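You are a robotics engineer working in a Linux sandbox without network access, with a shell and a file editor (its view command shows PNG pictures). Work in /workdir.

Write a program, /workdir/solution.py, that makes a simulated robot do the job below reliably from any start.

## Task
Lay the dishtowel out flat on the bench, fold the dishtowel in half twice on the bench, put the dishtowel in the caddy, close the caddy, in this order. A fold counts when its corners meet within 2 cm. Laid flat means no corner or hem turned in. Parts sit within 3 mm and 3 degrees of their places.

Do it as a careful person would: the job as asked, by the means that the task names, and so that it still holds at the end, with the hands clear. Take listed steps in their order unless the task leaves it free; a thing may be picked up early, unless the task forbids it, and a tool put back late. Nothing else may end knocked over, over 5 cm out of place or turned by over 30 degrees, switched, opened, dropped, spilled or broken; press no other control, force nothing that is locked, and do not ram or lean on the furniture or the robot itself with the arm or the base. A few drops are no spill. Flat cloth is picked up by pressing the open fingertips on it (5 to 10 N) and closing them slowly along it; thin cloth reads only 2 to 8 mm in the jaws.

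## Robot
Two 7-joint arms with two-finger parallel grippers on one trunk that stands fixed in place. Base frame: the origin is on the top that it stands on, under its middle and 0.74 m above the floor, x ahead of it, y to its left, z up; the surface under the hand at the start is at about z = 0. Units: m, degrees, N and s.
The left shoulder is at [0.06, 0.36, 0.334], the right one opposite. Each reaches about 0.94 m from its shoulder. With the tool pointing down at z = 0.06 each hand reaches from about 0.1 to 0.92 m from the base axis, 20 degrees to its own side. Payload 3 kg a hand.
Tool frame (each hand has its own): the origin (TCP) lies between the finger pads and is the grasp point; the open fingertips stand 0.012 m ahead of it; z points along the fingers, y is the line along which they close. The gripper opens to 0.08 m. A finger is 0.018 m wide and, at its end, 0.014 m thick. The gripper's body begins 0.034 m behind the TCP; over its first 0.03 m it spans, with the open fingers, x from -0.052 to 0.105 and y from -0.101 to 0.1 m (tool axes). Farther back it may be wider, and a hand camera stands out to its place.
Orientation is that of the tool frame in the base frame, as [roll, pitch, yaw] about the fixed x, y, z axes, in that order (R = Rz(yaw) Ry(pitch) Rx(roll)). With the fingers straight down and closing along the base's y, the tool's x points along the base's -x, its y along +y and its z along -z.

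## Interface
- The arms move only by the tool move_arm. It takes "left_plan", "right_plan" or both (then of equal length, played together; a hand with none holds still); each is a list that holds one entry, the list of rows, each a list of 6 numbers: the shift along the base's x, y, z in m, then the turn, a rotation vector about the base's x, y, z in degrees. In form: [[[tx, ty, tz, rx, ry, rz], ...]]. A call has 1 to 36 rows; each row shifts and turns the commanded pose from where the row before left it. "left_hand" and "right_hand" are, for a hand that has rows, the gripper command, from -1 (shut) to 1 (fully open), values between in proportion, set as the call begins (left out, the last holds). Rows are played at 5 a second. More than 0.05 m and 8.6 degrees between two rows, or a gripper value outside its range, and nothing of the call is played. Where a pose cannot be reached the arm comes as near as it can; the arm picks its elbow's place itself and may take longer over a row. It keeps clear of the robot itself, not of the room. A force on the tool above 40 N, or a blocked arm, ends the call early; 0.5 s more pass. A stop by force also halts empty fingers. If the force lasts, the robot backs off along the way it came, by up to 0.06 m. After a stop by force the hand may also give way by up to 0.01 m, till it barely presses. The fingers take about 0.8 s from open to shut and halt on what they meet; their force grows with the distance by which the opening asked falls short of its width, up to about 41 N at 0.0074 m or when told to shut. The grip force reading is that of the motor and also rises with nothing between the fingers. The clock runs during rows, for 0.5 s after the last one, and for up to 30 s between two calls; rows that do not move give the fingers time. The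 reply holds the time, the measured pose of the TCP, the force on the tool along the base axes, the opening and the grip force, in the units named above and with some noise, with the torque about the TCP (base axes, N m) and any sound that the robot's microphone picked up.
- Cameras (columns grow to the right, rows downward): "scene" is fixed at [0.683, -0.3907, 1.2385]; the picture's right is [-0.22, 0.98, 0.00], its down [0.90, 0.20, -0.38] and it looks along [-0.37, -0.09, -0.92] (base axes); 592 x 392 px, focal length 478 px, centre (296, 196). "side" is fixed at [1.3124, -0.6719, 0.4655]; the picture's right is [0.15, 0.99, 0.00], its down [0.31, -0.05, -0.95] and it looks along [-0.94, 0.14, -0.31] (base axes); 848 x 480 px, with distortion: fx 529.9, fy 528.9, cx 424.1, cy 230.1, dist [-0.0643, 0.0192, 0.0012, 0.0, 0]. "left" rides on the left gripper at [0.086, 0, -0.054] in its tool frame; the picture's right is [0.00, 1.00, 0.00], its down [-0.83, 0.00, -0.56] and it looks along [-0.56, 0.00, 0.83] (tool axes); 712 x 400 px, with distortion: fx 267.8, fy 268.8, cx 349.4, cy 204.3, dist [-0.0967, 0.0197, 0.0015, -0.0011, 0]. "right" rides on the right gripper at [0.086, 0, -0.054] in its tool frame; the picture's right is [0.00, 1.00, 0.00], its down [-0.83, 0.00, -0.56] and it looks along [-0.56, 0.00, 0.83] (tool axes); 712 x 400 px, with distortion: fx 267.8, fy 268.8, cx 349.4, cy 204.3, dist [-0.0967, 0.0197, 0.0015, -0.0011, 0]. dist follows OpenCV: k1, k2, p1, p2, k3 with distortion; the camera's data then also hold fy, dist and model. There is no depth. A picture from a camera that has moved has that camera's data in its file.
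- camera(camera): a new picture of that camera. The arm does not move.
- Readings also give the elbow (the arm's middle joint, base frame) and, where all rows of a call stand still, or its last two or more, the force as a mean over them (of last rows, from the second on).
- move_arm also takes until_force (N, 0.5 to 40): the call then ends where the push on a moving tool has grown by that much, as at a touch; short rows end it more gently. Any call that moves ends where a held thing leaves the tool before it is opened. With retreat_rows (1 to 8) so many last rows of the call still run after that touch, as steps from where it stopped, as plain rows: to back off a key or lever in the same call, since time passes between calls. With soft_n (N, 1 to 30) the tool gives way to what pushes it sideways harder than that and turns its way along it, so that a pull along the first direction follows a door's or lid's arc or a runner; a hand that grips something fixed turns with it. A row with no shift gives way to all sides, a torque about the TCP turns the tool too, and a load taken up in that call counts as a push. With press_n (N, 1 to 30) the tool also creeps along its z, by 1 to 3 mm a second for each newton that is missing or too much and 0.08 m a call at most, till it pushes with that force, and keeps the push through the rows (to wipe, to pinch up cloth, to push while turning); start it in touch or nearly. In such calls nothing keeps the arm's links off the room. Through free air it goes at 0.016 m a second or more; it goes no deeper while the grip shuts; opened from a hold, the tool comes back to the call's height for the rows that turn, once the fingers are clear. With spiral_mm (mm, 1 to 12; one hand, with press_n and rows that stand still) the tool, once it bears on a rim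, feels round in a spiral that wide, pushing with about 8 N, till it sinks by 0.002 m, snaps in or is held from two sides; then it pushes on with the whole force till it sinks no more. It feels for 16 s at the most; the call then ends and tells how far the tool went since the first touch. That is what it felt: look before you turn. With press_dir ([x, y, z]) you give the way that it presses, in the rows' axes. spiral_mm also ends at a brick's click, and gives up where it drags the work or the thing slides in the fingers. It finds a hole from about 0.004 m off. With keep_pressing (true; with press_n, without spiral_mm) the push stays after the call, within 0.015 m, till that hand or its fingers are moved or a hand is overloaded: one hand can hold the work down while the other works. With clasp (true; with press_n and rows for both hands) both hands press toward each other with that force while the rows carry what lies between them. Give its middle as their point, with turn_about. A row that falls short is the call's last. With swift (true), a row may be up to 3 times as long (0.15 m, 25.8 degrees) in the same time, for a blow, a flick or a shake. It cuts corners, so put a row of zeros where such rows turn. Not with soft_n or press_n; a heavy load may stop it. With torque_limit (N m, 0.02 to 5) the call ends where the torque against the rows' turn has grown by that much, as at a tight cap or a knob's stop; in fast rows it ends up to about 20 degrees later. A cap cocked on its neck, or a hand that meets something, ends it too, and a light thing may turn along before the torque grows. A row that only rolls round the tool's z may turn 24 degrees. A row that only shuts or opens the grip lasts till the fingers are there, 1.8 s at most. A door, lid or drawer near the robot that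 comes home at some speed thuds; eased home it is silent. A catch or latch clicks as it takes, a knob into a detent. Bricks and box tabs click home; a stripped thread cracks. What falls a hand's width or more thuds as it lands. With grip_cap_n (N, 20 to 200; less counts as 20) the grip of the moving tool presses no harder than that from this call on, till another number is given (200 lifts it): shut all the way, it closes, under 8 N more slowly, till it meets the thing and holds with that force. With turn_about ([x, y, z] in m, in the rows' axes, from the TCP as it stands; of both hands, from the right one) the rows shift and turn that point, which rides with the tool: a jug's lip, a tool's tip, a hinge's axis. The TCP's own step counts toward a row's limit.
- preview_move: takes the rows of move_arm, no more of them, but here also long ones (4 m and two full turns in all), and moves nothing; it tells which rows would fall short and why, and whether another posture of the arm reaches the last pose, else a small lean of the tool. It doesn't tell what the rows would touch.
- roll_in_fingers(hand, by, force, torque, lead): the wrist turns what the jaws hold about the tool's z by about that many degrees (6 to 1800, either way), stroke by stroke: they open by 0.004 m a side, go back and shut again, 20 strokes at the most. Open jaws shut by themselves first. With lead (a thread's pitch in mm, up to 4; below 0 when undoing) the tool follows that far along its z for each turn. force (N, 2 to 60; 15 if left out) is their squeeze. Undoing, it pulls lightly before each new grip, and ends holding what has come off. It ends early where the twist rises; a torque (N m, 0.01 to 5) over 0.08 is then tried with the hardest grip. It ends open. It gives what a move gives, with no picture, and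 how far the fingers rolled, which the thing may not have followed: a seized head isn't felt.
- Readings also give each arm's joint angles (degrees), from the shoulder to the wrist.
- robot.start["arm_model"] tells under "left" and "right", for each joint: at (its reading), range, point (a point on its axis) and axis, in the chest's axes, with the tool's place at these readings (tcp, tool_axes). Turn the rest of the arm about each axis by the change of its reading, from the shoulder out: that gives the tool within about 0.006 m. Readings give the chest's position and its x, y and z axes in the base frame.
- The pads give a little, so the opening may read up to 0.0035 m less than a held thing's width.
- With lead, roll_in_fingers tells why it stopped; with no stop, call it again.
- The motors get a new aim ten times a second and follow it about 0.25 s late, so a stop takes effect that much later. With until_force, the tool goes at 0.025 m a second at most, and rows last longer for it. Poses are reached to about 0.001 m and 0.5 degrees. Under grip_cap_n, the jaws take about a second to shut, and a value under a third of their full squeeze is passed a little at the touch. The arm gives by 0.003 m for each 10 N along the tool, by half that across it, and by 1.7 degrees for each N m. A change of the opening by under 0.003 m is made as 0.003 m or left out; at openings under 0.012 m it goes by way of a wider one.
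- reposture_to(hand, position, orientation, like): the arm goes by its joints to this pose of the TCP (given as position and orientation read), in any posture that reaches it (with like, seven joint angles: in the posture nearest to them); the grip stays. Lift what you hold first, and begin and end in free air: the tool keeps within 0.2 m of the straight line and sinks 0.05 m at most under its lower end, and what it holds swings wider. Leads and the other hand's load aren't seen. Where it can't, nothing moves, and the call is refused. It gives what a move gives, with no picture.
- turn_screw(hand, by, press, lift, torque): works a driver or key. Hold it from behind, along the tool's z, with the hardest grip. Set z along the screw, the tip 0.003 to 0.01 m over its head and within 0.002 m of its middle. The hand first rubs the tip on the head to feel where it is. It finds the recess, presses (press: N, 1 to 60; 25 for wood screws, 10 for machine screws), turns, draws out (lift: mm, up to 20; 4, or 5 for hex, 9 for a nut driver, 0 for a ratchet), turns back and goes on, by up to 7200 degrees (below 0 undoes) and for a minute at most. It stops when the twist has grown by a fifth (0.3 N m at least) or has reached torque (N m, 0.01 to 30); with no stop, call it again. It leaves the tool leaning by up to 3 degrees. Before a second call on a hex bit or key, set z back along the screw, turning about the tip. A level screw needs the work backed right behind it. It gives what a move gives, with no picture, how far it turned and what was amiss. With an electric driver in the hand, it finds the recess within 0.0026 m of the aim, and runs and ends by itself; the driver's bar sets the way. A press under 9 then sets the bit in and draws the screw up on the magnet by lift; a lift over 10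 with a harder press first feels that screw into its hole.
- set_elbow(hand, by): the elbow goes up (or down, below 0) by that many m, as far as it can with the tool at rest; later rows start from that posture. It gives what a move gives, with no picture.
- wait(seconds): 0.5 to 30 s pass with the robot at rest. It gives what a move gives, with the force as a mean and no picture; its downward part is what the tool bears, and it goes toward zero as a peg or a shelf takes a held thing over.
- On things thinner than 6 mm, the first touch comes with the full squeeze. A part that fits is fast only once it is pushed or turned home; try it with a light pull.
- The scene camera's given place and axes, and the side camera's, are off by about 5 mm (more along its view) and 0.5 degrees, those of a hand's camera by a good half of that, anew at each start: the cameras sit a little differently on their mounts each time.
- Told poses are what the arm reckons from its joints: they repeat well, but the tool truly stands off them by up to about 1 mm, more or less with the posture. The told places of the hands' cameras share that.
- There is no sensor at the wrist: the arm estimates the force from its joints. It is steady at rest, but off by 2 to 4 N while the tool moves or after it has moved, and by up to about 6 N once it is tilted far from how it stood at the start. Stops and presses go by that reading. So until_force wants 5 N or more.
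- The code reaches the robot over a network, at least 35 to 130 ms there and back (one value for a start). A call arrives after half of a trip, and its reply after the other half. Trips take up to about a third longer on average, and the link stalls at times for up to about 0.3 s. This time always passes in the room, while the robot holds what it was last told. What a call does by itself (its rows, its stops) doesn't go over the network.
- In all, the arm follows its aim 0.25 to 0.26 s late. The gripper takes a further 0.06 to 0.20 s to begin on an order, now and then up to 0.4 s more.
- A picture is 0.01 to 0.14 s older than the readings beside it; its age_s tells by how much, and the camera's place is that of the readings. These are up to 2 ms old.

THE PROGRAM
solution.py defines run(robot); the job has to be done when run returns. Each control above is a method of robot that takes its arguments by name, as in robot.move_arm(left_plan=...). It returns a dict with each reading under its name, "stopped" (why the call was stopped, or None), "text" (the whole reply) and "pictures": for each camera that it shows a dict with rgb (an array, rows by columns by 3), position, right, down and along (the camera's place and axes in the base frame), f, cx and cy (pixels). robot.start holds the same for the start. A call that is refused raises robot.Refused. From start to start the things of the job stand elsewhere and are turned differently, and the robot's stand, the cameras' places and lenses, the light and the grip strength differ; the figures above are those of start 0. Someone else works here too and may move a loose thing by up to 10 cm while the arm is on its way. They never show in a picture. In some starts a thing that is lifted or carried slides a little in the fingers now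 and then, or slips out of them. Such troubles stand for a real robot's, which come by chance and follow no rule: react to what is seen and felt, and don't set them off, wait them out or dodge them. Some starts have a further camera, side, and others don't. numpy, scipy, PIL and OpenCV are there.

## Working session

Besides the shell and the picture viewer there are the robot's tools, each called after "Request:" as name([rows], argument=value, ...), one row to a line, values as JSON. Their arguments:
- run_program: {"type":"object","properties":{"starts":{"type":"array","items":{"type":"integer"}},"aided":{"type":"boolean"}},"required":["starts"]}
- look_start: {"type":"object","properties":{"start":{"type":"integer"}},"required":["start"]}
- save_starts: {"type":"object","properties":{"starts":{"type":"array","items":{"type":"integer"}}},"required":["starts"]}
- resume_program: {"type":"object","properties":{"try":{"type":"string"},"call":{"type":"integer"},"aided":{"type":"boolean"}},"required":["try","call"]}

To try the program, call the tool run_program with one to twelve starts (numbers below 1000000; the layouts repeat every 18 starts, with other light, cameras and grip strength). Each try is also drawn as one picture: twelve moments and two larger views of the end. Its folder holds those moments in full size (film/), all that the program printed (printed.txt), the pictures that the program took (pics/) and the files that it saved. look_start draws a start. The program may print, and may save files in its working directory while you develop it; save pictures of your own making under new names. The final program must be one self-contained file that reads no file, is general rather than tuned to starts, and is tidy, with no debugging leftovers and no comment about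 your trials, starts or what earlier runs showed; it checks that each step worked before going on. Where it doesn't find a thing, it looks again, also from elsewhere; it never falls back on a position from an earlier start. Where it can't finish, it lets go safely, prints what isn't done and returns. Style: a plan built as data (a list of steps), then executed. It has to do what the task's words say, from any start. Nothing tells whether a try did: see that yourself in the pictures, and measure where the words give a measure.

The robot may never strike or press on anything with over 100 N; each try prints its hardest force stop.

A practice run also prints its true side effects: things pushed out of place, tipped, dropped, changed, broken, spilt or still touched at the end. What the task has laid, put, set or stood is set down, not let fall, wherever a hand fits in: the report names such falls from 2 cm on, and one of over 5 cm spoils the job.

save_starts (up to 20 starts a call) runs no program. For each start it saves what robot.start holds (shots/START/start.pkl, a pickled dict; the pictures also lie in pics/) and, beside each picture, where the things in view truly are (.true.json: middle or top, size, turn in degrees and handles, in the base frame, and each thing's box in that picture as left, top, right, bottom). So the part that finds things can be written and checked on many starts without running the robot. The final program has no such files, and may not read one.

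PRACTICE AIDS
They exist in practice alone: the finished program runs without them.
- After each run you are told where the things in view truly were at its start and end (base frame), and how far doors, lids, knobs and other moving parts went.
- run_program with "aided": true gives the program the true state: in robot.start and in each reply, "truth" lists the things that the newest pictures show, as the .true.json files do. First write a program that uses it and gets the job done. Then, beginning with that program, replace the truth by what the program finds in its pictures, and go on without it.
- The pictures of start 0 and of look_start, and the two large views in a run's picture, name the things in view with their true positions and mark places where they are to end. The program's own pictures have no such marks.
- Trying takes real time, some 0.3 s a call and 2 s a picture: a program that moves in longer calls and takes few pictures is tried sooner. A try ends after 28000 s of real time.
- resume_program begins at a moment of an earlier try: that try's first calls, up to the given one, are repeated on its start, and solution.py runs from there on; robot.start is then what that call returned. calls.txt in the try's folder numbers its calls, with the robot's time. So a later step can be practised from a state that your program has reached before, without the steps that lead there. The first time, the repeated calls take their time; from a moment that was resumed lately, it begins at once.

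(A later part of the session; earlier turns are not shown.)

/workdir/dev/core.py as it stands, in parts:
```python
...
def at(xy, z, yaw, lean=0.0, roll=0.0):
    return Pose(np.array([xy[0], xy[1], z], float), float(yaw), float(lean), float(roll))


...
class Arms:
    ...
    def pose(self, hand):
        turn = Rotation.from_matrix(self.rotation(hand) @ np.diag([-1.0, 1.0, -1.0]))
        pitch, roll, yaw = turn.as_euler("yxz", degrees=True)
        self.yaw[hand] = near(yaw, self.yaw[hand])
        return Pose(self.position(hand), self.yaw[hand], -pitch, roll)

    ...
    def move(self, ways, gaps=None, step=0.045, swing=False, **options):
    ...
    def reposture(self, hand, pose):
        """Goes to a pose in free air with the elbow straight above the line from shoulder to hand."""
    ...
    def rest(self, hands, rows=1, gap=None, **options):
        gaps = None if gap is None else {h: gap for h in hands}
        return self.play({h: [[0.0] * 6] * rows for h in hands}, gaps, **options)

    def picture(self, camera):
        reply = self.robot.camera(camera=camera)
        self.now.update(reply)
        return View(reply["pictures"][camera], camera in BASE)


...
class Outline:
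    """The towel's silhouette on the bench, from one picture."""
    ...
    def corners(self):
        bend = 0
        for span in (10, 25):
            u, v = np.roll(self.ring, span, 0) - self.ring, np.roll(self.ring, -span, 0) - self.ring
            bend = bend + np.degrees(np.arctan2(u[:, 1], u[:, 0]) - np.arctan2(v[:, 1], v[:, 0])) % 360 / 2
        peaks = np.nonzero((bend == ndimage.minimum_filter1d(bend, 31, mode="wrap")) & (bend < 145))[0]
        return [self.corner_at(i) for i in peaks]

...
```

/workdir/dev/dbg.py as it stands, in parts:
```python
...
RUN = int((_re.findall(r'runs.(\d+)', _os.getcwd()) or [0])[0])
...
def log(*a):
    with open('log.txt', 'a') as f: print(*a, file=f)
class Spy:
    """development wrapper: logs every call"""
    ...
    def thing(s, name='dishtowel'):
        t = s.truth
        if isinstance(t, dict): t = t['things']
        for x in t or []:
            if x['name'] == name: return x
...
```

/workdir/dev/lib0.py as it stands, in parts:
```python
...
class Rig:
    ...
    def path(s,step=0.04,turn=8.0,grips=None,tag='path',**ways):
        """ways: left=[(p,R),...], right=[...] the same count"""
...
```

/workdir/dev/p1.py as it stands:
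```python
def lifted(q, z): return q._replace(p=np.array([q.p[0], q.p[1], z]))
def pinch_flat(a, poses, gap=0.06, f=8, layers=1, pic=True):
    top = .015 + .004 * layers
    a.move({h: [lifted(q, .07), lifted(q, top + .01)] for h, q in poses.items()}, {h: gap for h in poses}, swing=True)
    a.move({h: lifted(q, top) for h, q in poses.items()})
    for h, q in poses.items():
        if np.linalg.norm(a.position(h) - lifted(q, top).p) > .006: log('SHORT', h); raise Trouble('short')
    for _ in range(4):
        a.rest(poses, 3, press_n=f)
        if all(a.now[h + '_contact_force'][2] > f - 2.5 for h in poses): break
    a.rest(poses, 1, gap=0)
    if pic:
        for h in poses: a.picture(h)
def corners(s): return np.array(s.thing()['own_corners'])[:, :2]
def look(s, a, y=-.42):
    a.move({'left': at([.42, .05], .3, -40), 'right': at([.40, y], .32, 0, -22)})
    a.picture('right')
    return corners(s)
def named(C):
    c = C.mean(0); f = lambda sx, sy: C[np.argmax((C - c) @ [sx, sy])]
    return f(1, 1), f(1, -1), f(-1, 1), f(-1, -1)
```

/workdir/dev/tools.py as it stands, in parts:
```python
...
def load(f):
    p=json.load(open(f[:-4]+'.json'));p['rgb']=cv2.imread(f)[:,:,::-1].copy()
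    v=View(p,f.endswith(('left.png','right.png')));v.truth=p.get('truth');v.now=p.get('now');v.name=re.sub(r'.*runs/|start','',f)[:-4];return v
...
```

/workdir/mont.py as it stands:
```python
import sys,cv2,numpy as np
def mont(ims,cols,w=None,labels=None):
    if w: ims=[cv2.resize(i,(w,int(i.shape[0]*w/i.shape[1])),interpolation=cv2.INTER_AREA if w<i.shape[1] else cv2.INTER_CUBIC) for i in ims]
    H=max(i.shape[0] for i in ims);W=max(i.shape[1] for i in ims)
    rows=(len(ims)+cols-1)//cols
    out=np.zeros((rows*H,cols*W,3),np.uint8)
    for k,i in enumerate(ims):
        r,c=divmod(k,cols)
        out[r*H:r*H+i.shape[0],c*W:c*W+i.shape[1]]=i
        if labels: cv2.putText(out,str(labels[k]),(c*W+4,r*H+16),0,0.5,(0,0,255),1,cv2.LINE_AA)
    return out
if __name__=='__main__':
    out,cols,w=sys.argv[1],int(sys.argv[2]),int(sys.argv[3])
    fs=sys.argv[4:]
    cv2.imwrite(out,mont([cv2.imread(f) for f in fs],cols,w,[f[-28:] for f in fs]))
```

View /workdir/start0/pics/000_scene.png

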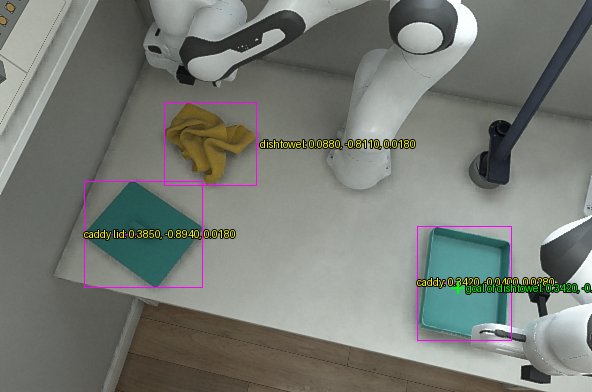

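View /workdir/m1.png

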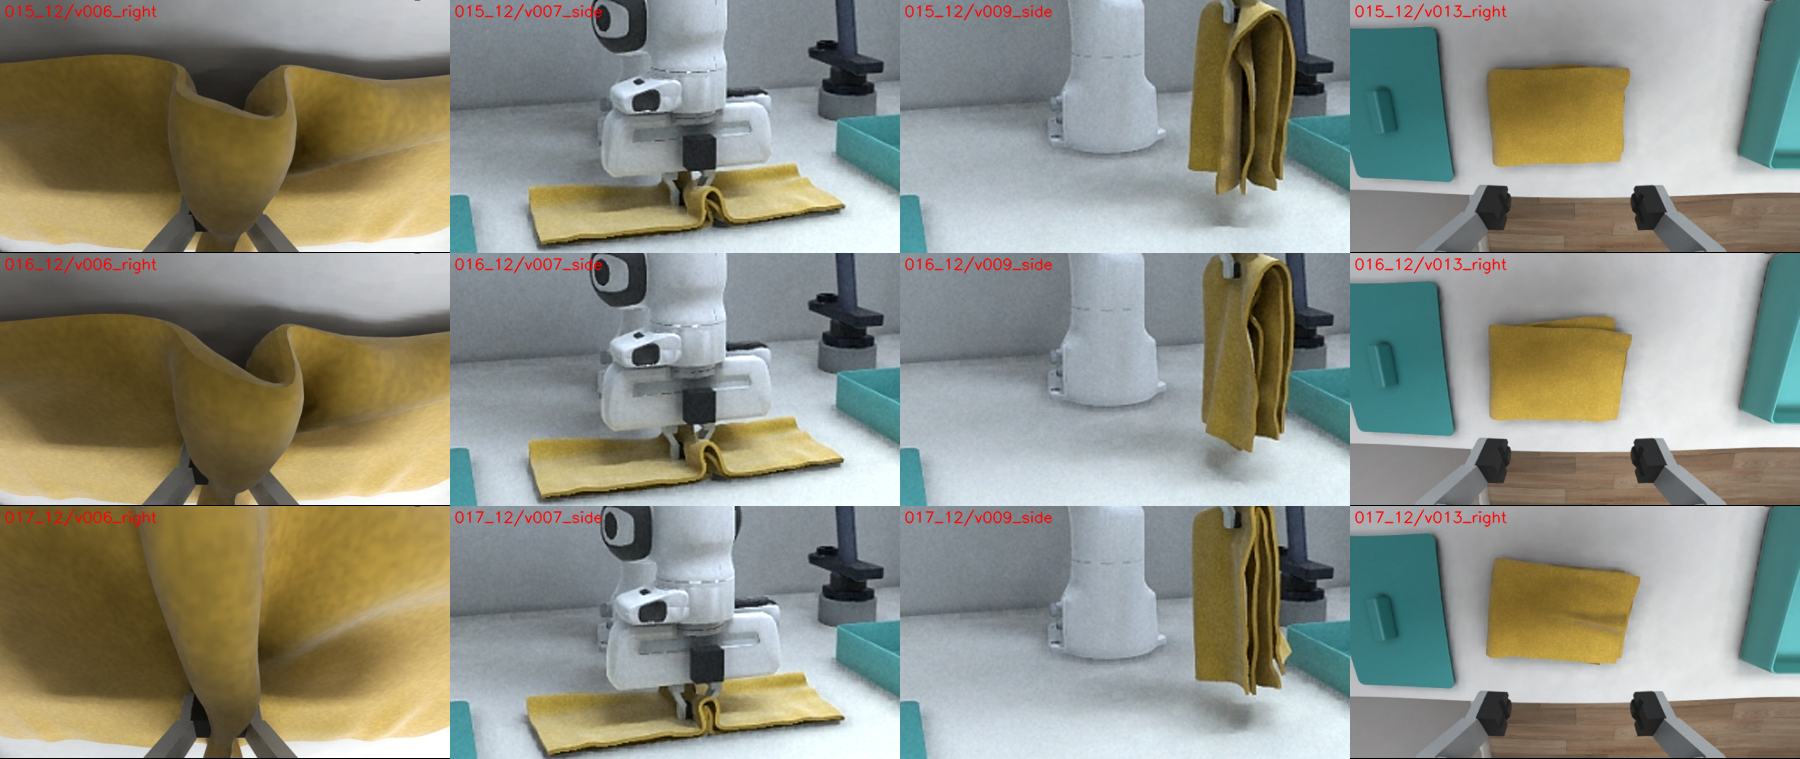

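```bash
cd /workdir; cat > dev/e6.py <<'EOF'
def spread(s):
    C = np.array(s.thing()['own_corners'])
    log('SPREAD %.0f' % (1000 * np.linalg.norm(C[:, None] - C, axis=2).max()), ((C - C.mean(0)) * 1000).round().astype(int).tolist())
def run(robot):
    s = Spy(robot); a = Arms(s); a.yaw['left'] = -40
    gap, roll = [(.05, 7), (.065, 6), (.08, 5)][RUN - 18]
    a.picture('right'); C = corners(s)
    y0 = C[:, 1].min(); y1 = C[:, 1].max() - .003; x = .365
    take = gap - .006
    q = at([x, y0 - .003 + gap / 2], 0, 0, 0, roll)
    a.move({'right': [lifted(q, .07), lifted(q, .03)]}, {'right': gap})
    a.move({'right': lifted(q, .02)})
    a.rest(['right'], 5, press_n=8)
    a.rest(['right'], 1, gap=0)
    a.picture('right'); a.picture('side')
    m = (y0 + y1) / 2; h = .2 - take
    a.move({'right': [at([x, m - .09], .08, 0), at([x, m], h + .015, 0)]}, step=.03)
    a.picture('side')
    a.move({'right': [at([x, m + .08], .09, 0, 0, -8), at([x, y1 - take - .005], .042, 0, 0, -12)]}, step=.03)
    a.picture('side'); a.picture('right')
    a.rest(['right'], 1, gap=.05)
    a.picture('side')
    a.move({'right': [at([x, y1 - take + .02], .06, 0), at([x, y1 - take + .04], .1, 0), at([.42, -.35], .2, 0, -22)]})
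    a.picture('side'); a.picture('right'); spread(s)
EOF
cat dev/core.py dev/dbg.py dev/p1.py dev/e6.py > solution.py
```

```text
(no output)
```

Request:
resume_program(try="runs/014_start12", call=102, aided=true)

```text
start 12: the program ran to its end; ended at 190 s after 17 calls; force stops 0; side effects: none; picture: runs/018_start12/film.png
truly, at the start (base frame, m): dishtowel middle [0.055, -0.812, 0.019], its own corners [[0.084, -0.898, 0.003], [0.165, -0.741, 0.003], [-0.03, -0.714, 0.003], [-0.026, -0.953, 0.003]], 32% lying open; bench top [0.152, -0.335, 0.0], turned 90.0 degrees; towel box top [0.342, -0.04, 0.004], turned 90.0 degrees; caddy lid middle [0.388, -0.76, 0.018], turned 90.0 degrees; caddy middle [0.342, -0.04, 0.028], turned 90.0 degrees
truly, at the end (base frame, m): dishtowel middle [0.359, -0.319, 0.013], its own corners [[0.42, -0.222, 0.003], [0.419, -0.224, 0.026], [0.422, -0.201, 0.013], [0.428, -0.229, 0.007]], 26% lying open; bench top [0.152, -0.335, 0.0], turned 90.0 degrees; towel box top [0.342, -0.04, 0.004], turned 90.0 degrees; caddy lid middle [0.388, -0.76, 0.018], turned 90.0 degrees; caddy middle [0.342, -0.04, 0.028], turned 90.0 degrees
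```

Request:
resume_program(try="runs/014_start12", call=102, aided=true)

```text
start 12: the program ran to its end; ended at 191 s after 17 calls; force stops 0; side effects: none; picture: runs/019_start12/film.png
truly, at the start (base frame, m): dishtowel middle [0.055, -0.812, 0.019], its own corners [[0.084, -0.898, 0.003], [0.165, -0.741, 0.003], [-0.03, -0.714, 0.003], [-0.026, -0.953, 0.003]], 32% lying open; bench top [0.152, -0.335, 0.0], turned 90.0 degrees; towel box top [0.342, -0.04, 0.004], turned 90.0 degrees; caddy lid middle [0.388, -0.76, 0.018], turned 90.0 degrees; caddy middle [0.342, -0.04, 0.028], turned 90.0 degrees
truly, at the end (base frame, m): dishtowel middle [0.358, -0.317, 0.013], its own corners [[0.42, -0.219, 0.003], [0.418, -0.222, 0.019], [0.422, -0.199, 0.013], [0.428, -0.226, 0.007]], 26% lying open; bench top [0.152, -0.335, 0.0], turned 90.0 degrees; towel box top [0.342, -0.04, 0.004], turned 90.0 degrees; caddy lid middle [0.388, -0.76, 0.018], turned 90.0 degrees; caddy middle [0.342, -0.04, 0.028], turned 90.0 degrees
```

Request:
resume_program(try="runs/014_start12", call=102, aided=true)

```text
start 12: the program ran to its end; ended at 191 s after 17 calls; force stops 0; side effects: none; picture: runs/020_start12/film.png
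truly, at the start (base frame, m): dishtowel middle [0.055, -0.812, 0.019], its own corners [[0.084, -0.898, 0.003], [0.165, -0.741, 0.003], [-0.03, -0.714, 0.003], [-0.026, -0.953, 0.003]], 32% lying open; bench top [0.152, -0.335, 0.0], turned 90.0 degrees; towel box top [0.342, -0.04, 0.004], turned 90.0 degrees; caddy lid middle [0.388, -0.76, 0.018], turned 90.0 degrees; caddy middle [0.342, -0.04, 0.028], turned 90.0 degrees
truly, at the end (base frame, m): dishtowel middle [0.36, -0.323, 0.013], its own corners [[0.422, -0.234, 0.003], [0.418, -0.223, 0.013], [0.427, -0.2, 0.003], [0.43, -0.241, 0.007]], 27% lying open; bench top [0.152, -0.335, 0.0], turned 90.0 degrees; towel box top [0.342, -0.04, 0.004], turned 90.0 degrees; caddy lid middle [0.388, -0.76, 0.018], turned 90.0 degrees; caddy middle [0.342, -0.04, 0.028], turned 90.0 degrees
```

```bash
cd /workdir; for r in 018 019 020; do ./lg ${r}_start12 130 | grep -v pic; done; python3 -c "
import sys;sys.path.insert(0,'dev')
from tools import *
V=[load(f) for r in ('018','019','020') for f in sorted(glob.glob(f'runs/{r}_start12/v*.png'))[1:]]
cv2.imwrite('m1.png',mont([cv2.convertScaleAbs(v.rgb[130:330,230:586,::-1] if 'side' in v.name else v.rgb[:,:,::-1],alpha=1.3) for v in V],4,450,[v.name for v in V]))"
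```

```text
[2 t=175.8] R[0.366,-0.607,0.03] F-0.6 g49.8/0 j10 
[3 t=176.6] R[0.365,-0.606,0.02] F-0.1 g49.8/0 j10  
[4 t=178.2] R[0.365,-0.605,0.017] F6.6 T[-0.17,-0.07] g50.0/0 j9 press_n=8 
[5 t=180.1] R[0.365,-0.606,0.017] F7.4 g8.0/43 j10 
[8 t=182.8] R[0.364,-0.417,0.167] F0.3 g7.5/41 j9  
[10 t=185.2] R[0.365,-0.257,0.042] F-0.2 g7.5/41 j39  
[13 t=186.8] R[0.365,-0.258,0.042] F-0.5 g49.5/0 j40 
[15 t=189.8] R[0.42,-0.35,0.201] F0.6 g49.5/0 j104  
SPREAD 29 [[-2,-3,-9],[-3,-5,14],[0,18,1],[6,-10,-5]]
[2 t=175.8] R[0.366,-0.599,0.03] F-0.5 g64.8/0 j10 
[3 t=176.6] R[0.365,-0.599,0.02] F0.1 g64.8/0 j10  
[4 t=178.2] R[0.365,-0.598,0.017] F7.1 T[-0.19,-0.04] g64.5/0 j9 press_n=8 
[5 t=180.8] R[0.366,-0.598,0.017] F9.2 g14.0/42 j10 
[8 t=183.4] R[0.364,-0.417,0.153] F-0.3 g13.5/40 j11  
[10 t=185.6] R[0.365,-0.272,0.042] F0.9 g7.7/32 j37  
[13 t=187.1] R[0.365,-0.272,0.042] F-0.3 g50.3/0 j37 
[15 t=190.3] R[0.42,-0.35,0.2] F0.8 g50.3/0 j105  
SPREAD 28 [[-2,-3,-7],[-4,-6,8],[0,17,3],[6,-10,-3]]
[2 t=175.8] R[0.365,-0.591,0.03] F-0.3 g79.8/0 j10 
[3 t=176.6] R[0.366,-0.592,0.02] F0.2 g79.8/0 j9  
[4 t=178.2] R[0.366,-0.591,0.017] F7.3 T[-0.22,0.0] g80.0/0 j8 press_n=8 
[5 t=181.1] R[0.366,-0.592,0.017] F8.8 g9.2/44 j9 
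[8 t=183.7] R[0.364,-0.417,0.138] F-0.5 g8.5/42 j12  
[10 t=185.9] R[0.366,-0.287,0.041] F-0.6 g8.5/42 j38  
[13 t=187.5] R[0.366,-0.287,0.041] F-0.9 g49.5/0 j38 
[15 t=190.5] R[0.419,-0.349,0.201] F0.8 g49.5/0 j105  
SPREAD 41 [[-2,-10,-3],[-6,2,6],[3,24,-3],[6,-16,1]]
```

View /workdir/m1.png

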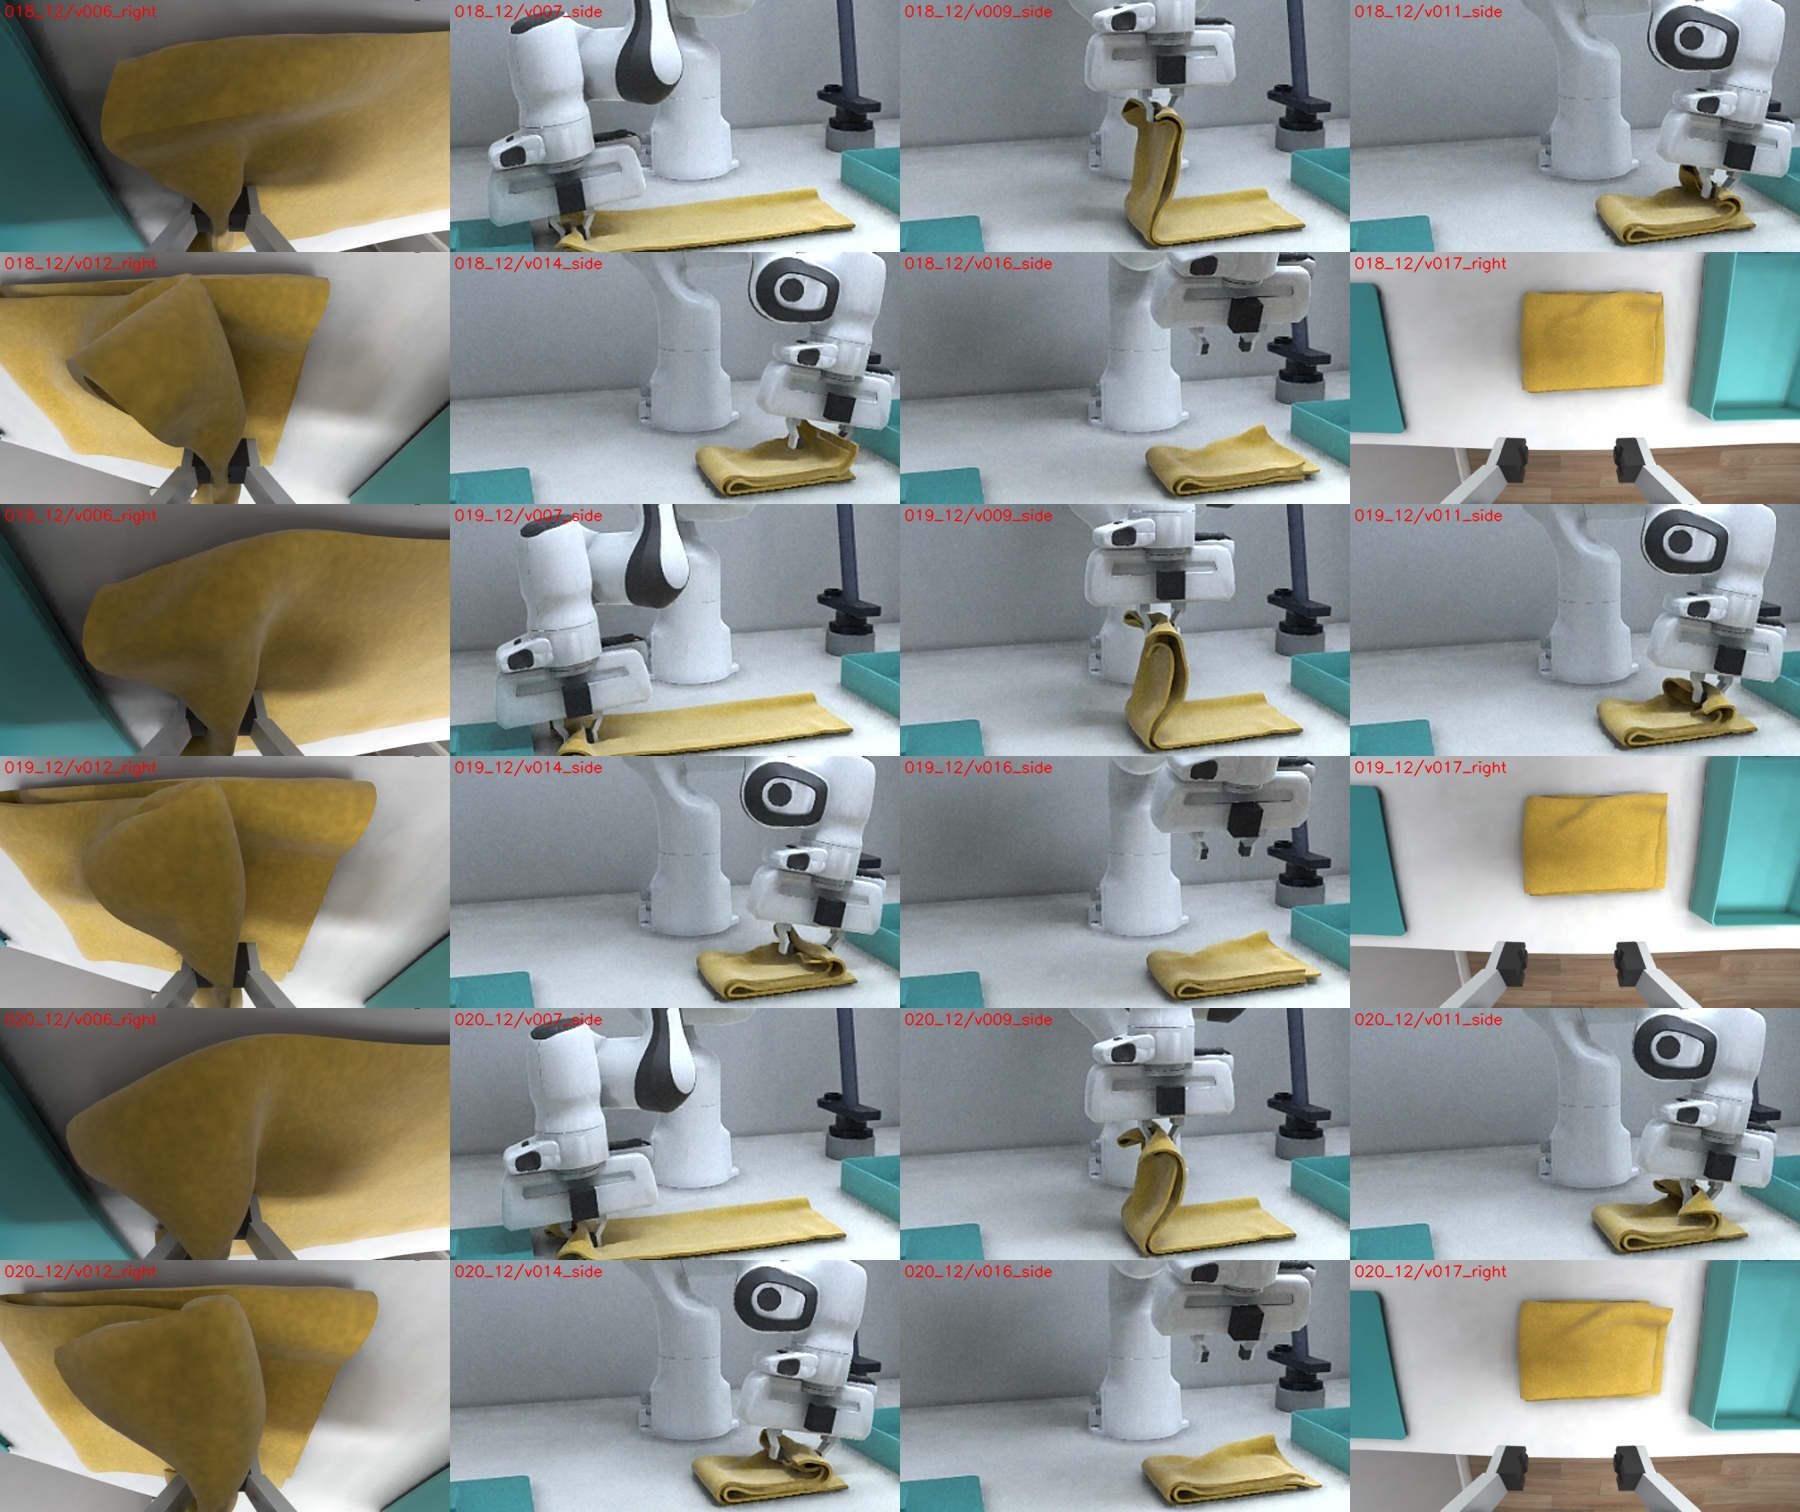

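```bash
cd /workdir; cat > dev/e7.py <<'EOF'
def spread(s):
    C = np.array(s.thing()['own_corners'])
    log('SPREAD %.0f' % (1000 * np.linalg.norm(C[:, None, :2] - C[:, :2], axis=2).max()), ((C - C.mean(0)) * 1000).round().astype(int).tolist())
def run(robot):
    s = Spy(robot); a = Arms(s); a.yaw['left'] = -40
    gap, roll = [(.045, 15), (.06, 12), (.08, 9)][RUN - 21]
    o = Outline(a.picture('right')); spread(s)
    y0 = np.percentile(o.ring[:, 1], 10) + .003; log('spine', y0)
    a.move({'left': at([.42, .3], .3, -40)})
    q = at([.36, y0 - .003 + gap / 2], 0, 0, 0, roll)
    a.reposture('right', at([.38, -.42], .15, 0))
    a.move({'right': [lifted(q, .07), lifted(q, .035)]}, {'right': gap})
    a.move({'right': lifted(q, .026)})
    a.rest(['right'], 6, press_n=8)
    a.rest(['right'], 1, gap=0)
    a.picture('right'); a.picture('side')
    a.move({'right': [at([.36, -.36], .1, 0), at([.36, -.28], .26, 0)]}, step=.03)
    a.picture('side')
    a.move({'right': [at([.26, -.04], .27, 90)]}, step=.03)
    a.picture('side')
    H = .215 - gap * .8
    a.move({'right': [at([.265, -.04], H + .02, 90), at([.31, -.04], H - .015, 90), at([.37, -.04], .09, 90), at([.425, -.04], .042, 90, 0, 10)]}, step=.025)
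    a.picture('side'); a.picture('right')
    a.rest(['right'], 1, gap=.05)
    a.move({'right': [at([.425, -.04], .1, 90), at([.342, -.02], .22, 90, -22)]})
    a.picture('side'); a.picture('right'); spread(s)
EOF
cat dev/core.py dev/dbg.py dev/p1.py dev/e7.py > solution.py
```

```text
(no output)
```

Request:
resume_program(try="runs/019_start12", call=119, aided=true)

```text
start 12: the program ran to its end; ended at 216 s after 20 calls; force stops 0; side effects: none; picture: runs/021_start12/film.png
truly, at the start (base frame, m): dishtowel middle [0.055, -0.812, 0.019], its own corners [[0.084, -0.898, 0.003], [0.165, -0.741, 0.003], [-0.03, -0.714, 0.003], [-0.026, -0.953, 0.003]], 32% lying open; bench top [0.152, -0.335, 0.0], turned 90.0 degrees; towel box top [0.342, -0.04, 0.004], turned 90.0 degrees; caddy lid middle [0.388, -0.76, 0.018], turned 90.0 degrees; caddy middle [0.342, -0.04, 0.028], turned 90.0 degrees
truly, at the end (base frame, m): dishtowel middle [0.369, -0.054, 0.017], its own corners [[0.283, 0.003, 0.007], [0.267, 0.022, 0.016], [0.256, 0.005, 0.007], [0.287, 0.019, 0.011]], 26% lying open; bench top [0.152, -0.335, 0.0], turned 90.0 degrees; towel box top [0.349, -0.04, 0.004], turned 90.0 degrees; caddy lid middle [0.388, -0.76, 0.018], turned 90.0 degrees; caddy middle [0.349, -0.04, 0.028], turned 90.0 degrees
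```

Request:
resume_program(try="runs/019_start12", call=119, aided=true)

```text
start 12: the program ran to its end; ended at 215 s after 20 calls; force stops 0; side effects: none; picture: runs/022_start12/film.png
truly, at the start (base frame, m): dishtowel middle [0.055, -0.812, 0.019], its own corners [[0.084, -0.898, 0.003], [0.165, -0.741, 0.003], [-0.03, -0.714, 0.003], [-0.026, -0.953, 0.003]], 32% lying open; bench top [0.152, -0.335, 0.0], turned 90.0 degrees; towel box top [0.342, -0.04, 0.004], turned 90.0 degrees; caddy lid middle [0.388, -0.76, 0.018], turned 90.0 degrees; caddy middle [0.342, -0.04, 0.028], turned 90.0 degrees
truly, at the end (base frame, m): dishtowel middle [0.371, -0.042, 0.017], its own corners [[0.298, 0.027, 0.007], [0.272, 0.023, 0.018], [0.243, 0.009, 0.007], [0.281, 0.033, 0.009]], 27% lying open; bench top [0.152, -0.335, 0.0], turned 90.0 degrees; towel box top [0.349, -0.041, 0.004], turned 91.0 degrees; caddy lid middle [0.388, -0.76, 0.018], turned 90.0 degrees; caddy middle [0.349, -0.041, 0.028], turned 91.0 degrees
```

Request:
resume_program(try="runs/019_start12", call=119, aided=true)

```text
start 12: the program ran to its end; ended at 216 s after 20 calls; force stops 0; side effects: none; picture: runs/023_start12/film.png
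truly, at the start (base frame, m): dishtowel middle [0.055, -0.812, 0.019], its own corners [[0.084, -0.898, 0.003], [0.165, -0.741, 0.003], [-0.03, -0.714, 0.003], [-0.026, -0.953, 0.003]], 32% lying open; bench top [0.152, -0.335, 0.0], turned 90.0 degrees; towel box top [0.342, -0.04, 0.004], turned 90.0 degrees; caddy lid middle [0.388, -0.76, 0.018], turned 90.0 degrees; caddy middle [0.342, -0.04, 0.028], turned 90.0 degrees
truly, at the end (base frame, m): dishtowel middle [0.38, -0.039, 0.019], its own corners [[0.297, 0.027, 0.007], [0.286, 0.023, 0.022], [0.257, 0.015, 0.007], [0.286, 0.03, 0.011]], 25% lying open; bench top [0.152, -0.335, 0.0], turned 90.0 degrees; towel box top [0.349, -0.041, 0.004], turned 91.0 degrees; caddy lid middle [0.388, -0.76, 0.018], turned 90.0 degrees; caddy middle [0.349, -0.041, 0.028], turned 91.0 degrees
```

```bash
cd /workdir; for r in 021 022 023; do ./lg ${r}_start12 130 | grep -v pic; done; python3 -c "
import sys;sys.path.insert(0,'dev')
from tools import *
V=[load(f) for r in ('021','022','023') for f in sorted(glob.glob(f'runs/{r}_start12/v*.png'))[1:]]
cv2.imwrite('m1.png',mont([cv2.convertScaleAbs(v.rgb[90:330,330:756,::-1] if 'side' in v.name else v.rgb[:,:,::-1],alpha=1.3) for v in V],4,420,[v.name for v in V]))"
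```

```text
SPREAD 28 [[-2,-3,-7],[-4,-6,8],[0,17,3],[6,-10,-3]]
spine -0.42500000000000004
[2 t=192.9] L[0.42,0.3,0.3] F-0.9 g60.2/0 j24  
[3 t=195.8] R[0.38,-0.42,0.15] F0.0 g50.3/0 j33 hand=right 
[4 t=197.0] R[0.36,-0.406,0.035] F-0.1 g45.2/0 j25 
[5 t=197.9] R[0.36,-0.405,0.026] F1.1 g45.2/0 j25  
[6 t=199.7] R[0.361,-0.404,0.022] F5.9 T[0.12,-0.04] g45.0/0 j26 press_n=8 
[7 t=202.3] R[0.361,-0.403,0.022] F8.7 g10.7/42 j26 
[10 t=205.0] R[0.359,-0.28,0.258] F-1.5 g9.5/36 j24  
[12 t=208.4] R[0.261,-0.04,0.27] F-0.9 g8.3/31 j32  
[14 t=211.8] R[0.425,-0.04,0.042] F2.4 g8.0/30 j27  
[17 t=213.4] R[0.424,-0.04,0.043] F4.7 g49.5/0 j27 
[18 t=215.3] R[0.342,-0.021,0.218] F-0.8 g49.8/0 j34  
SPREAD 34 [[10,-9,-3],[-6,10,6],[-17,-7,-3],[14,7,1]]
SPREAD 28 [[-2,-3,-7],[-4,-6,8],[0,17,3],[6,-10,-3]]
spine -0.42499999816543244
[2 t=192.8] L[0.42,0.3,0.3] F-0.9 g60.2/0 j24  
[3 t=195.7] R[0.38,-0.421,0.15] F-0.1 g50.3/0 j32 hand=right 
[4 t=196.9] R[0.36,-0.398,0.035] F-0.1 g60.2/0 j27 
[5 t=197.8] R[0.36,-0.397,0.026] F1.2 g60.2/0 j28  
[6 t=199.6] R[0.36,-0.397,0.022] F5.2 T[0.11,0.02] g60.0/0 j29 press_n=8 
[7 t=201.7] R[0.36,-0.396,0.023] F10.7 g14.5/44 j29 
[10 t=204.4] R[0.36,-0.281,0.257] F-1.5 g13.5/39 j25  
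[12 t=207.8] R[0.26,-0.039,0.271] F-0.3 g12.7/36 j33  
[14 t=211.4] R[0.425,-0.041,0.041] F0.7 g12.5/35 j29  
[17 t=212.9] R[0.425,-0.04,0.043] F4.6 g49.0/0 j29 
[18 t=214.9] R[0.343,-0.02,0.219] F-0.6 g49.5/0 j37  
SPREAD 58 [[24,4,-3],[-2,0,8],[-31,-14,-3],[8,10,-1]]
SPREAD 28 [[-2,-3,-7],[-4,-6,8],[0,17,3],[6,-10,-3]]
spine -0.4249774509540503
[2 t=192.7] L[0.421,0.3,0.3] F-0.8 g60.2/0 j23  
[3 t=195.6] R[0.38,-0.42,0.15] F-0.2 g50.3/0 j32 hand=right 
[4 t=196.9] R[0.359,-0.388,0.035] F-0.1 g80.0/0 j30 
[5 t=197.8] R[0.361,-0.388,0.026] F1.2 g80.0/0 j33  
[6 t=199.7] R[0.361,-0.387,0.021] F5.8 T[-0.22,0.16] g80.0/0 j33 press_n=8 
[7 t=202.8] R[0.362,-0.386,0.023] F9.5 g15.5/42 j34 
[10 t=205.5] R[0.358,-0.281,0.257] F-0.7 g14.3/36 j21  
[12 t=208.7] R[0.26,-0.04,0.27] F-0.8 g13.5/33 j28  
[14 t=212.4] R[0.425,-0.04,0.042] F0.6 g13.5/32 j25  
[17 t=213.9] R[0.425,-0.04,0.043] F4.5 g50.0/0 j26 
[18 t=215.9] R[0.343,-0.02,0.219] F-1.1 g50.5/0 j31  
SPREAD 42 [[16,3,-5],[5,-1,10],[-24,-9,-5],[5,6,-1]]
```

View /workdir/m1.png

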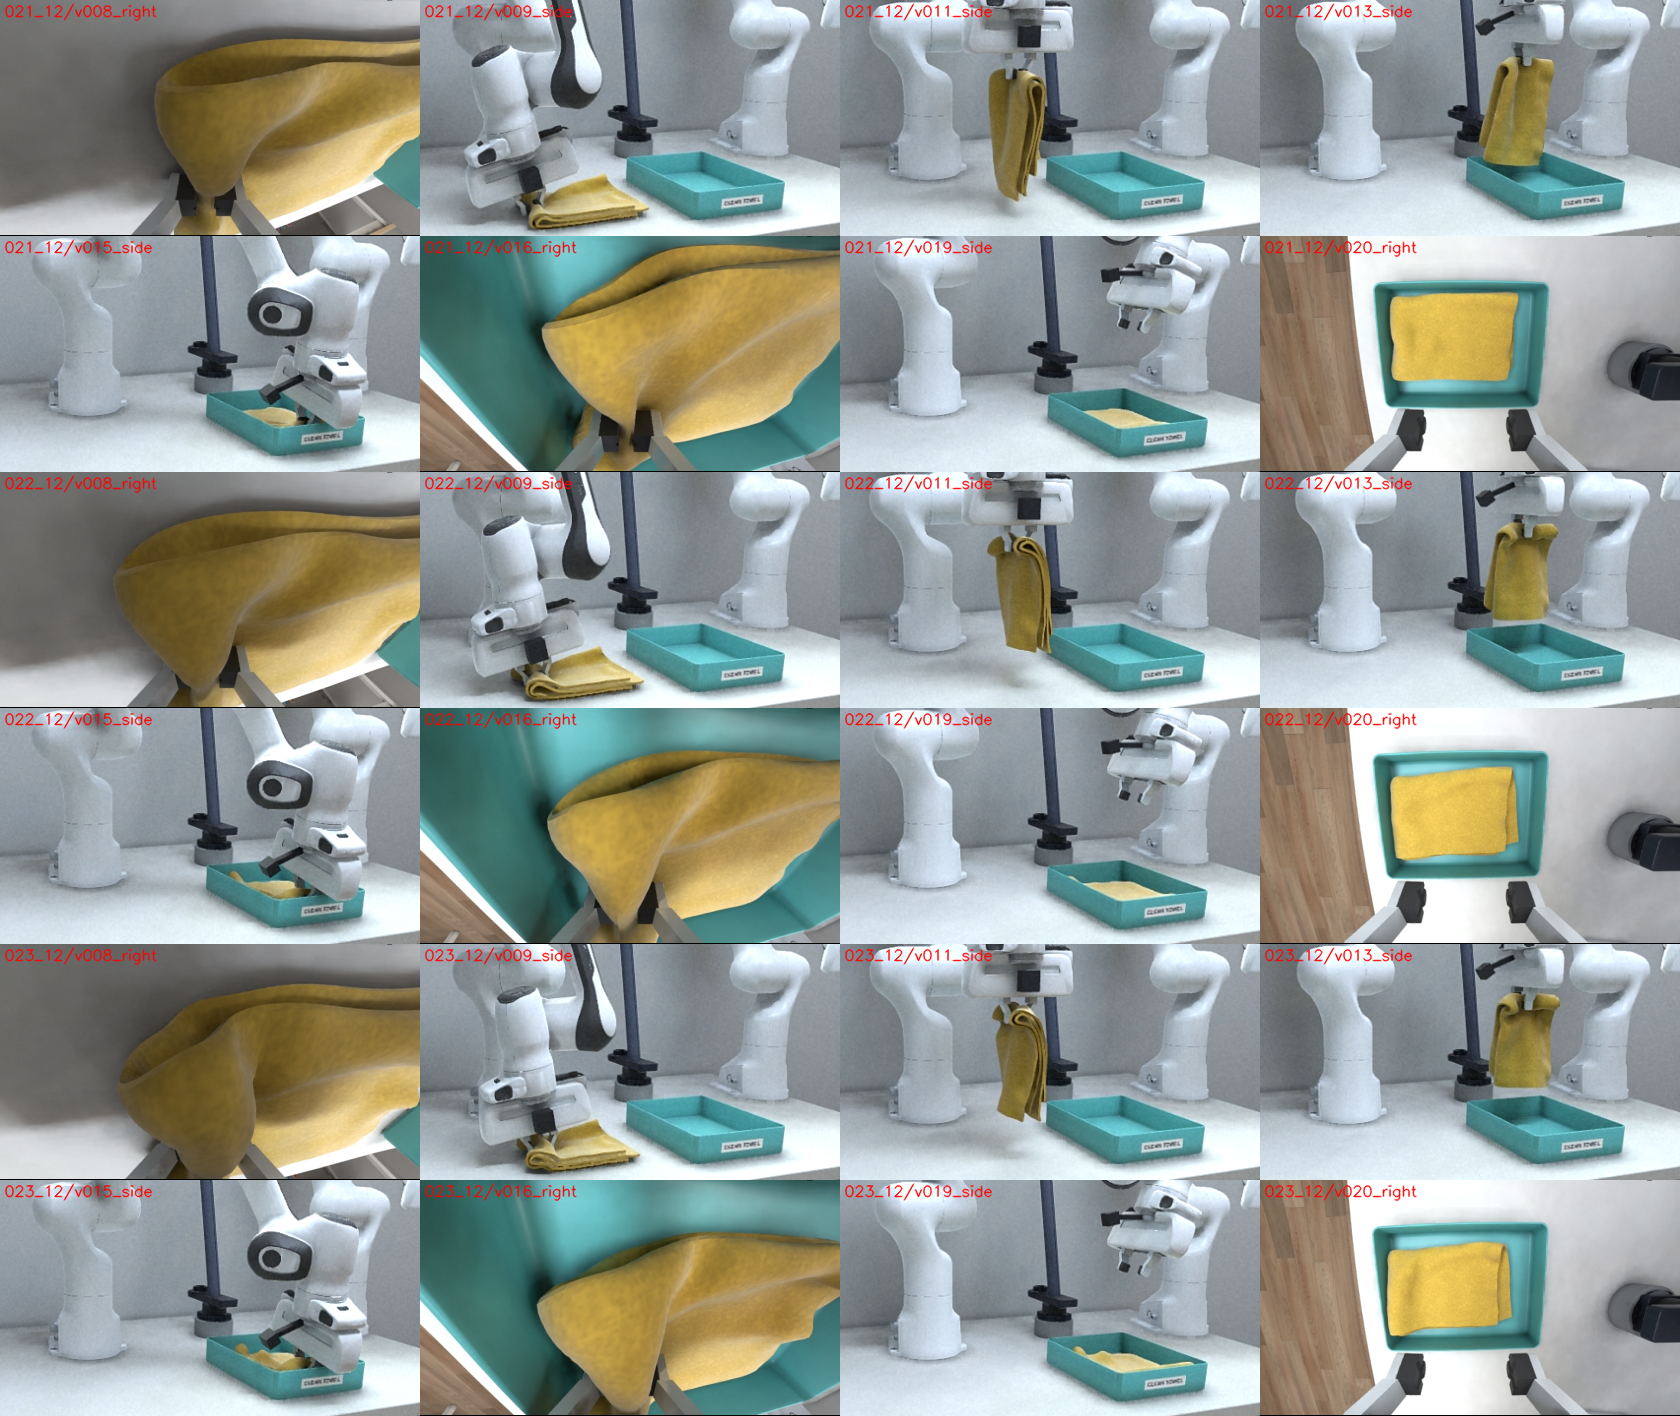

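```bash
cd /workdir; python3 -c "
import sys;sys.path.insert(0,'dev')
from tools import *
for r in ('021','022','023'):
  for f in sorted(glob.glob(f'runs/{r}_start12/v*.png')):
    v=load(f);C=np.array(thing(v)['own_corners'])
    print(v.name,((C-C.mean(0))*1000).round().astype(int).tolist(),C.mean(0).round(3))
"; cat dev/kin.py
```

```text
021_12/v001_right [[-2, -3, -7], [-4, -6, 8], [0, 17, 3], [6, -10, -3]] [ 0.422 -0.216  0.01 ]
021_12/v008_right [[-3, -1, -8], [-4, -9, 9], [-1, 18, 4], [7, -8, -4]] [ 0.422 -0.219  0.011]
021_12/v009_side [[-3, -1, -8], [-4, -9, 9], [-1, 18, 4], [7, -8, -4]] [ 0.422 -0.219  0.011]
021_12/v011_side [[-7, -11, -19], [10, 13, 30], [-3, 3, -10], [1, -6, -3]] [ 0.41  -0.283  0.05 ]
021_12/v013_side [[15, -8, -20], [-18, 9, 31], [-5, -6, -9], [8, 5, -2]] [0.259 0.012 0.062]
021_12/v015_side [[10, -9, -4], [-7, 9, 7], [-16, -7, -4], [14, 7, 0]] [0.266 0.012 0.011]
021_12/v016_right [[10, -9, -4], [-7, 9, 7], [-16, -7, -4], [14, 7, 0]] [0.266 0.012 0.011]
021_12/v019_side [[10, -9, -3], [-6, 10, 6], [-17, -7, -3], [14, 7, 1]] [0.273 0.012 0.01 ]
021_12/v020_right [[10, -9, -3], [-6, 10, 6], [-17, -7, -3], [14, 7, 1]] [0.273 0.012 0.01 ]
022_12/v001_right [[-2, -3, -7], [-4, -6, 8], [0, 17, 3], [6, -10, -3]] [ 0.422 -0.216  0.01 ]
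022_12/v008_right [[-2, -2, -8], [-4, -7, 9], [0, 18, 3], [6, -8, -4]] [ 0.421 -0.229  0.011]
022_12/v009_side [[-2, -2, -8], [-4, -7, 9], [0, 18, 3], [6, -8, -4]] [ 0.421 -0.229  0.011]
022_12/v011_side [[-2, -17, -10], [-2, 13, 20], [-2, 12, -13], [5, -8, 2]] [ 0.426 -0.254  0.084]
022_12/v013_side [[20, -2, -11], [-19, 3, 22], [-12, -2, -13], [10, 2, 1]] [0.247 0.027 0.093]
022_12/v015_side [[23, 4, -3], [-1, 0, 8], [-31, -11, -3], [8, 8, -1]] [0.268 0.023 0.01 ]
022_12/v016_right [[23, 4, -3], [-1, 0, 8], [-31, -11, -3], [8, 8, -1]] [0.268 0.023 0.01 ]
022_12/v019_side [[24, 4, -3], [-2, 0, 8], [-31, -14, -3], [8, 10, -1]] [0.274 0.023 0.01 ]
022_12/v020_right [[24, 4, -3], [-2, 0, 8], [-31, -14, -3], [8, 10, -1]] [0.274 0.023 0.01 ]
023_12/v001_right [[-2, -3, -7], [-4, -6, 8], [0, 17, 3], [6, -10, -3]] [ 0.422 -0.216  0.01 ]
023_12/v008_right [[-2, -2, -8], [-5, -8, 10], [0, 17, 1], [7, -9, -4]] [ 0.421 -0.236  0.01 ]
023_12/v009_side [[-2, -2, -8], [-5, -8, 10], [0, 17, 1], [7, -9, -4]] [ 0.421 -0.236  0.01 ]
023_12/v011_side [[-4, -20, -13], [3, 18, 22], [2, 11, -12], [1, -10, 2]] [ 0.41  -0.267  0.088]
023_12/v013_side [[23, -4, -16], [-24, 1, 26], [-13, 3, -10], [13, -1, 1]] [0.247 0.03  0.104]
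023_12/v015_side [[15, 3, -5], [6, -2, 11], [-25, -8, -5], [4, 6, -2]] [0.277 0.024 0.012]
023_12/v016_right [[15, 3, -5], [6, -2, 11], [-25, -8, -5], [4, 6, -2]] [0.277 0.024 0.012]
023_12/v019_side [[16, 3, -5], [5, -1, 10], [-24, -9, -5], [5, 6, -1]] [0.282 0.024 0.012]
023_12/v020_right [[16, 3, -5], [5, -1, 10], [-24, -9, -5], [5, 6, -1]] [0.282 0.024 0.012]
import numpy as np,pickle
from scipy.spatial.transform import Rotation as Rot
S=pickle.load(open('/workdir/shots/0/start.pkl','rb'))
CH=np.array([0,0,0.334])
def fk(h,q):
    m=S['arm_model'][h]; R=np.eye(3); t=np.zeros(3); ax=[];pt=[]
    for i in range(7):
        a=R@np.array(m['axis'][i]); a/=np.linalg.norm(a); p=R@np.array(m['point'][i])+t
        ax.append(a);pt.append(p+CH)
        r=Rot.from_rotvec(a*np.radians(q[i]-m['at'][i])).as_matrix()
        R=r@R; t=r@(t-p)+p
    return R@np.array(m['tcp'])+t+CH, R@np.array(m['tool_axes']).T, np.array(ax),np.array(pt)
def ik(h,p,R,q,it=60):
    m=S['arm_model'][h]; lo,hi=np.array(m['range']).T; q=np.array(q,float)
    for _ in range(it):
        x,Q,ax,pt=fk(h,q)
        e=np.r_[p-x,0.3*Rot.from_matrix(R@Q.T).as_rotvec()]
        J=np.r_[np.cross(ax,x-pt).T,0.3*ax.T]
        Ji=J.T@np.linalg.inv(J@J.T+1e-4*np.eye(6))
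        u=(q-(lo+hi)/2)/((hi-lo)/2)
        dq=Ji@e+(np.eye(7)-Ji@J)@(-0.1*u**5-0.03*np.radians(q[2])*np.eye(7)[2])
        q=np.clip(q+np.degrees(np.clip(dq,-.2,.2)),lo,hi)
    return q,np.linalg.norm(e),pt
def walk(h,ways,q=None,show=True):
    q=np.array(S['arm_model'][h]['at'] if q is None else q)
    for p,R in ways:
        x,Q,_,_=fk(h,q); rv=Rot.from_matrix(R@Q.T).as_rotvec(); worst=0
        for s in np.linspace(0,1,9)[1:]:
            q,e,pt=ik(h,x+s*(np.array(p)-x),Rot.from_rotvec(rv*s).as_matrix()@Q,q,15 if s<1 else 40); worst=max(worst,e)
        if show: print(h[0],np.round(p,2),'err %.3f worst %.3f'%(e,worst),np.round(q).astype(int),'elbow',pt[3].round(2),'wrist',pt[5].round(2))
    return q
def down(yaw=0.0, lean=0.0):
    return Rot.from_euler('z',yaw,degrees=True).as_matrix()@Rot.from_euler('y',-lean,degrees=True).as_matrix()@np.diag([-1.,1,-1])
```

```bash
cd /workdir; cat > dev/e8.py <<'EOF'
def spread(s, tag=''):
    C = np.array(s.thing()['own_corners'])[[0, 3, 2, 1]]
    D = ((C - C.mean(0)) * 1000).round().astype(int)
    log(tag, 'SPREAD %.0f' % (1000 * np.linalg.norm(C[:, None, :2] - C[:, :2], axis=2).max()), 'x', D[:, 0], 'y', D[:, 1], 'z', (C[:, 2] * 1000).astype(int))
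def cycle(s, a, gap, roll, way, dx=0):
    a.move({'right': at([.42, -.42], .2, 0, -22)})
    o = Outline(a.picture('right')); spread(s, 'before')
    y0 = np.percentile(o.ring[:, 1], 10) + .003; x = o.centre[0] + dx
    q = at([x, y0 - .003 + gap / 2], 0, 0, 0, roll)
    a.move({'right': [lifted(q, .07), lifted(q, .035)]}, {'right': gap})
    a.move({'right': lifted(q, .025)})
    a.rest(['right'], 6, press_n=8)
    a.rest(['right'], 1, gap=0)
    for leg in way:
        a.move({'right': [at([.39 + dx, y if y < -.2 else q.p[1] + y], z, 0, 0, r) for y, z, r in leg]}, step=.03)
        a.picture('side'); spread(s, 'leg')
    a.rest(['right'], 1, gap=.05)
    a.move({'right': lifted(a.pose('right'), .1)})
def run(robot):
    s = Spy(robot); a = Arms(s); a.yaw['left'] = -40
    a.reposture('right', at([.40, -.42], .2, 0))
    full = lambda r: [[(.06, .11, r), (.12, .24, r), (-.22, .24, r)], [(-.23, .19, r), (-.29, .14, r), (-.36, .07, r), (-.42, .03, r), (-.46, .028, r)]]
    part = lambda r: [[(0, .09, r), (-.04, .09, r)], [(-.08, .03, r), (-.1, .028, r)]]
    if RUN == 24: cycle(s, a, .045, 15, full(15)); cycle(s, a, .045, 15, full(15))
    if RUN == 25: cycle(s, a, .06, 12, full(12)); cycle(s, a, .06, 12, part(12))
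    if RUN == 26: cycle(s, a, .06, 12, full(12), .03); cycle(s, a, .035, 18, full(18))
    a.move({'right': at([.42, -.42], .2, 0, -22)})
    a.picture('right'); spread(s, 'after')
EOF
cat dev/core.py dev/dbg.py dev/p1.py dev/e8.py > solution.py
```

```text
(no output)
```

Request:
resume_program(try="runs/019_start12", call=119, aided=true)

```text
start 12: the program ran to its end; ended at 234 s after 27 calls; force stops 0; side effects: none; picture: runs/024_start12/film.png
truly, at the start (base frame, m): dishtowel middle [0.055, -0.812, 0.019], its own corners [[0.084, -0.898, 0.003], [0.165, -0.741, 0.003], [-0.03, -0.714, 0.003], [-0.026, -0.953, 0.003]], 32% lying open; bench top [0.152, -0.335, 0.0], turned 90.0 degrees; towel box top [0.342, -0.04, 0.004], turned 90.0 degrees; caddy lid middle [0.388, -0.76, 0.018], turned 90.0 degrees; caddy middle [0.342, -0.04, 0.028], turned 90.0 degrees
truly, at the end (base frame, m): dishtowel middle [0.38, -0.378, 0.014], its own corners [[0.398, -0.333, 0.003], [0.426, -0.299, 0.031], [0.425, -0.267, 0.016], [0.444, -0.273, 0.003]], 25% lying open; bench top [0.152, -0.335, 0.0], turned 90.0 degrees; towel box top [0.342, -0.04, 0.004], turned 90.0 degrees; caddy lid middle [0.388, -0.76, 0.018], turned 90.0 degrees; caddy middle [0.342, -0.04, 0.028], turned 90.0 degrees
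```

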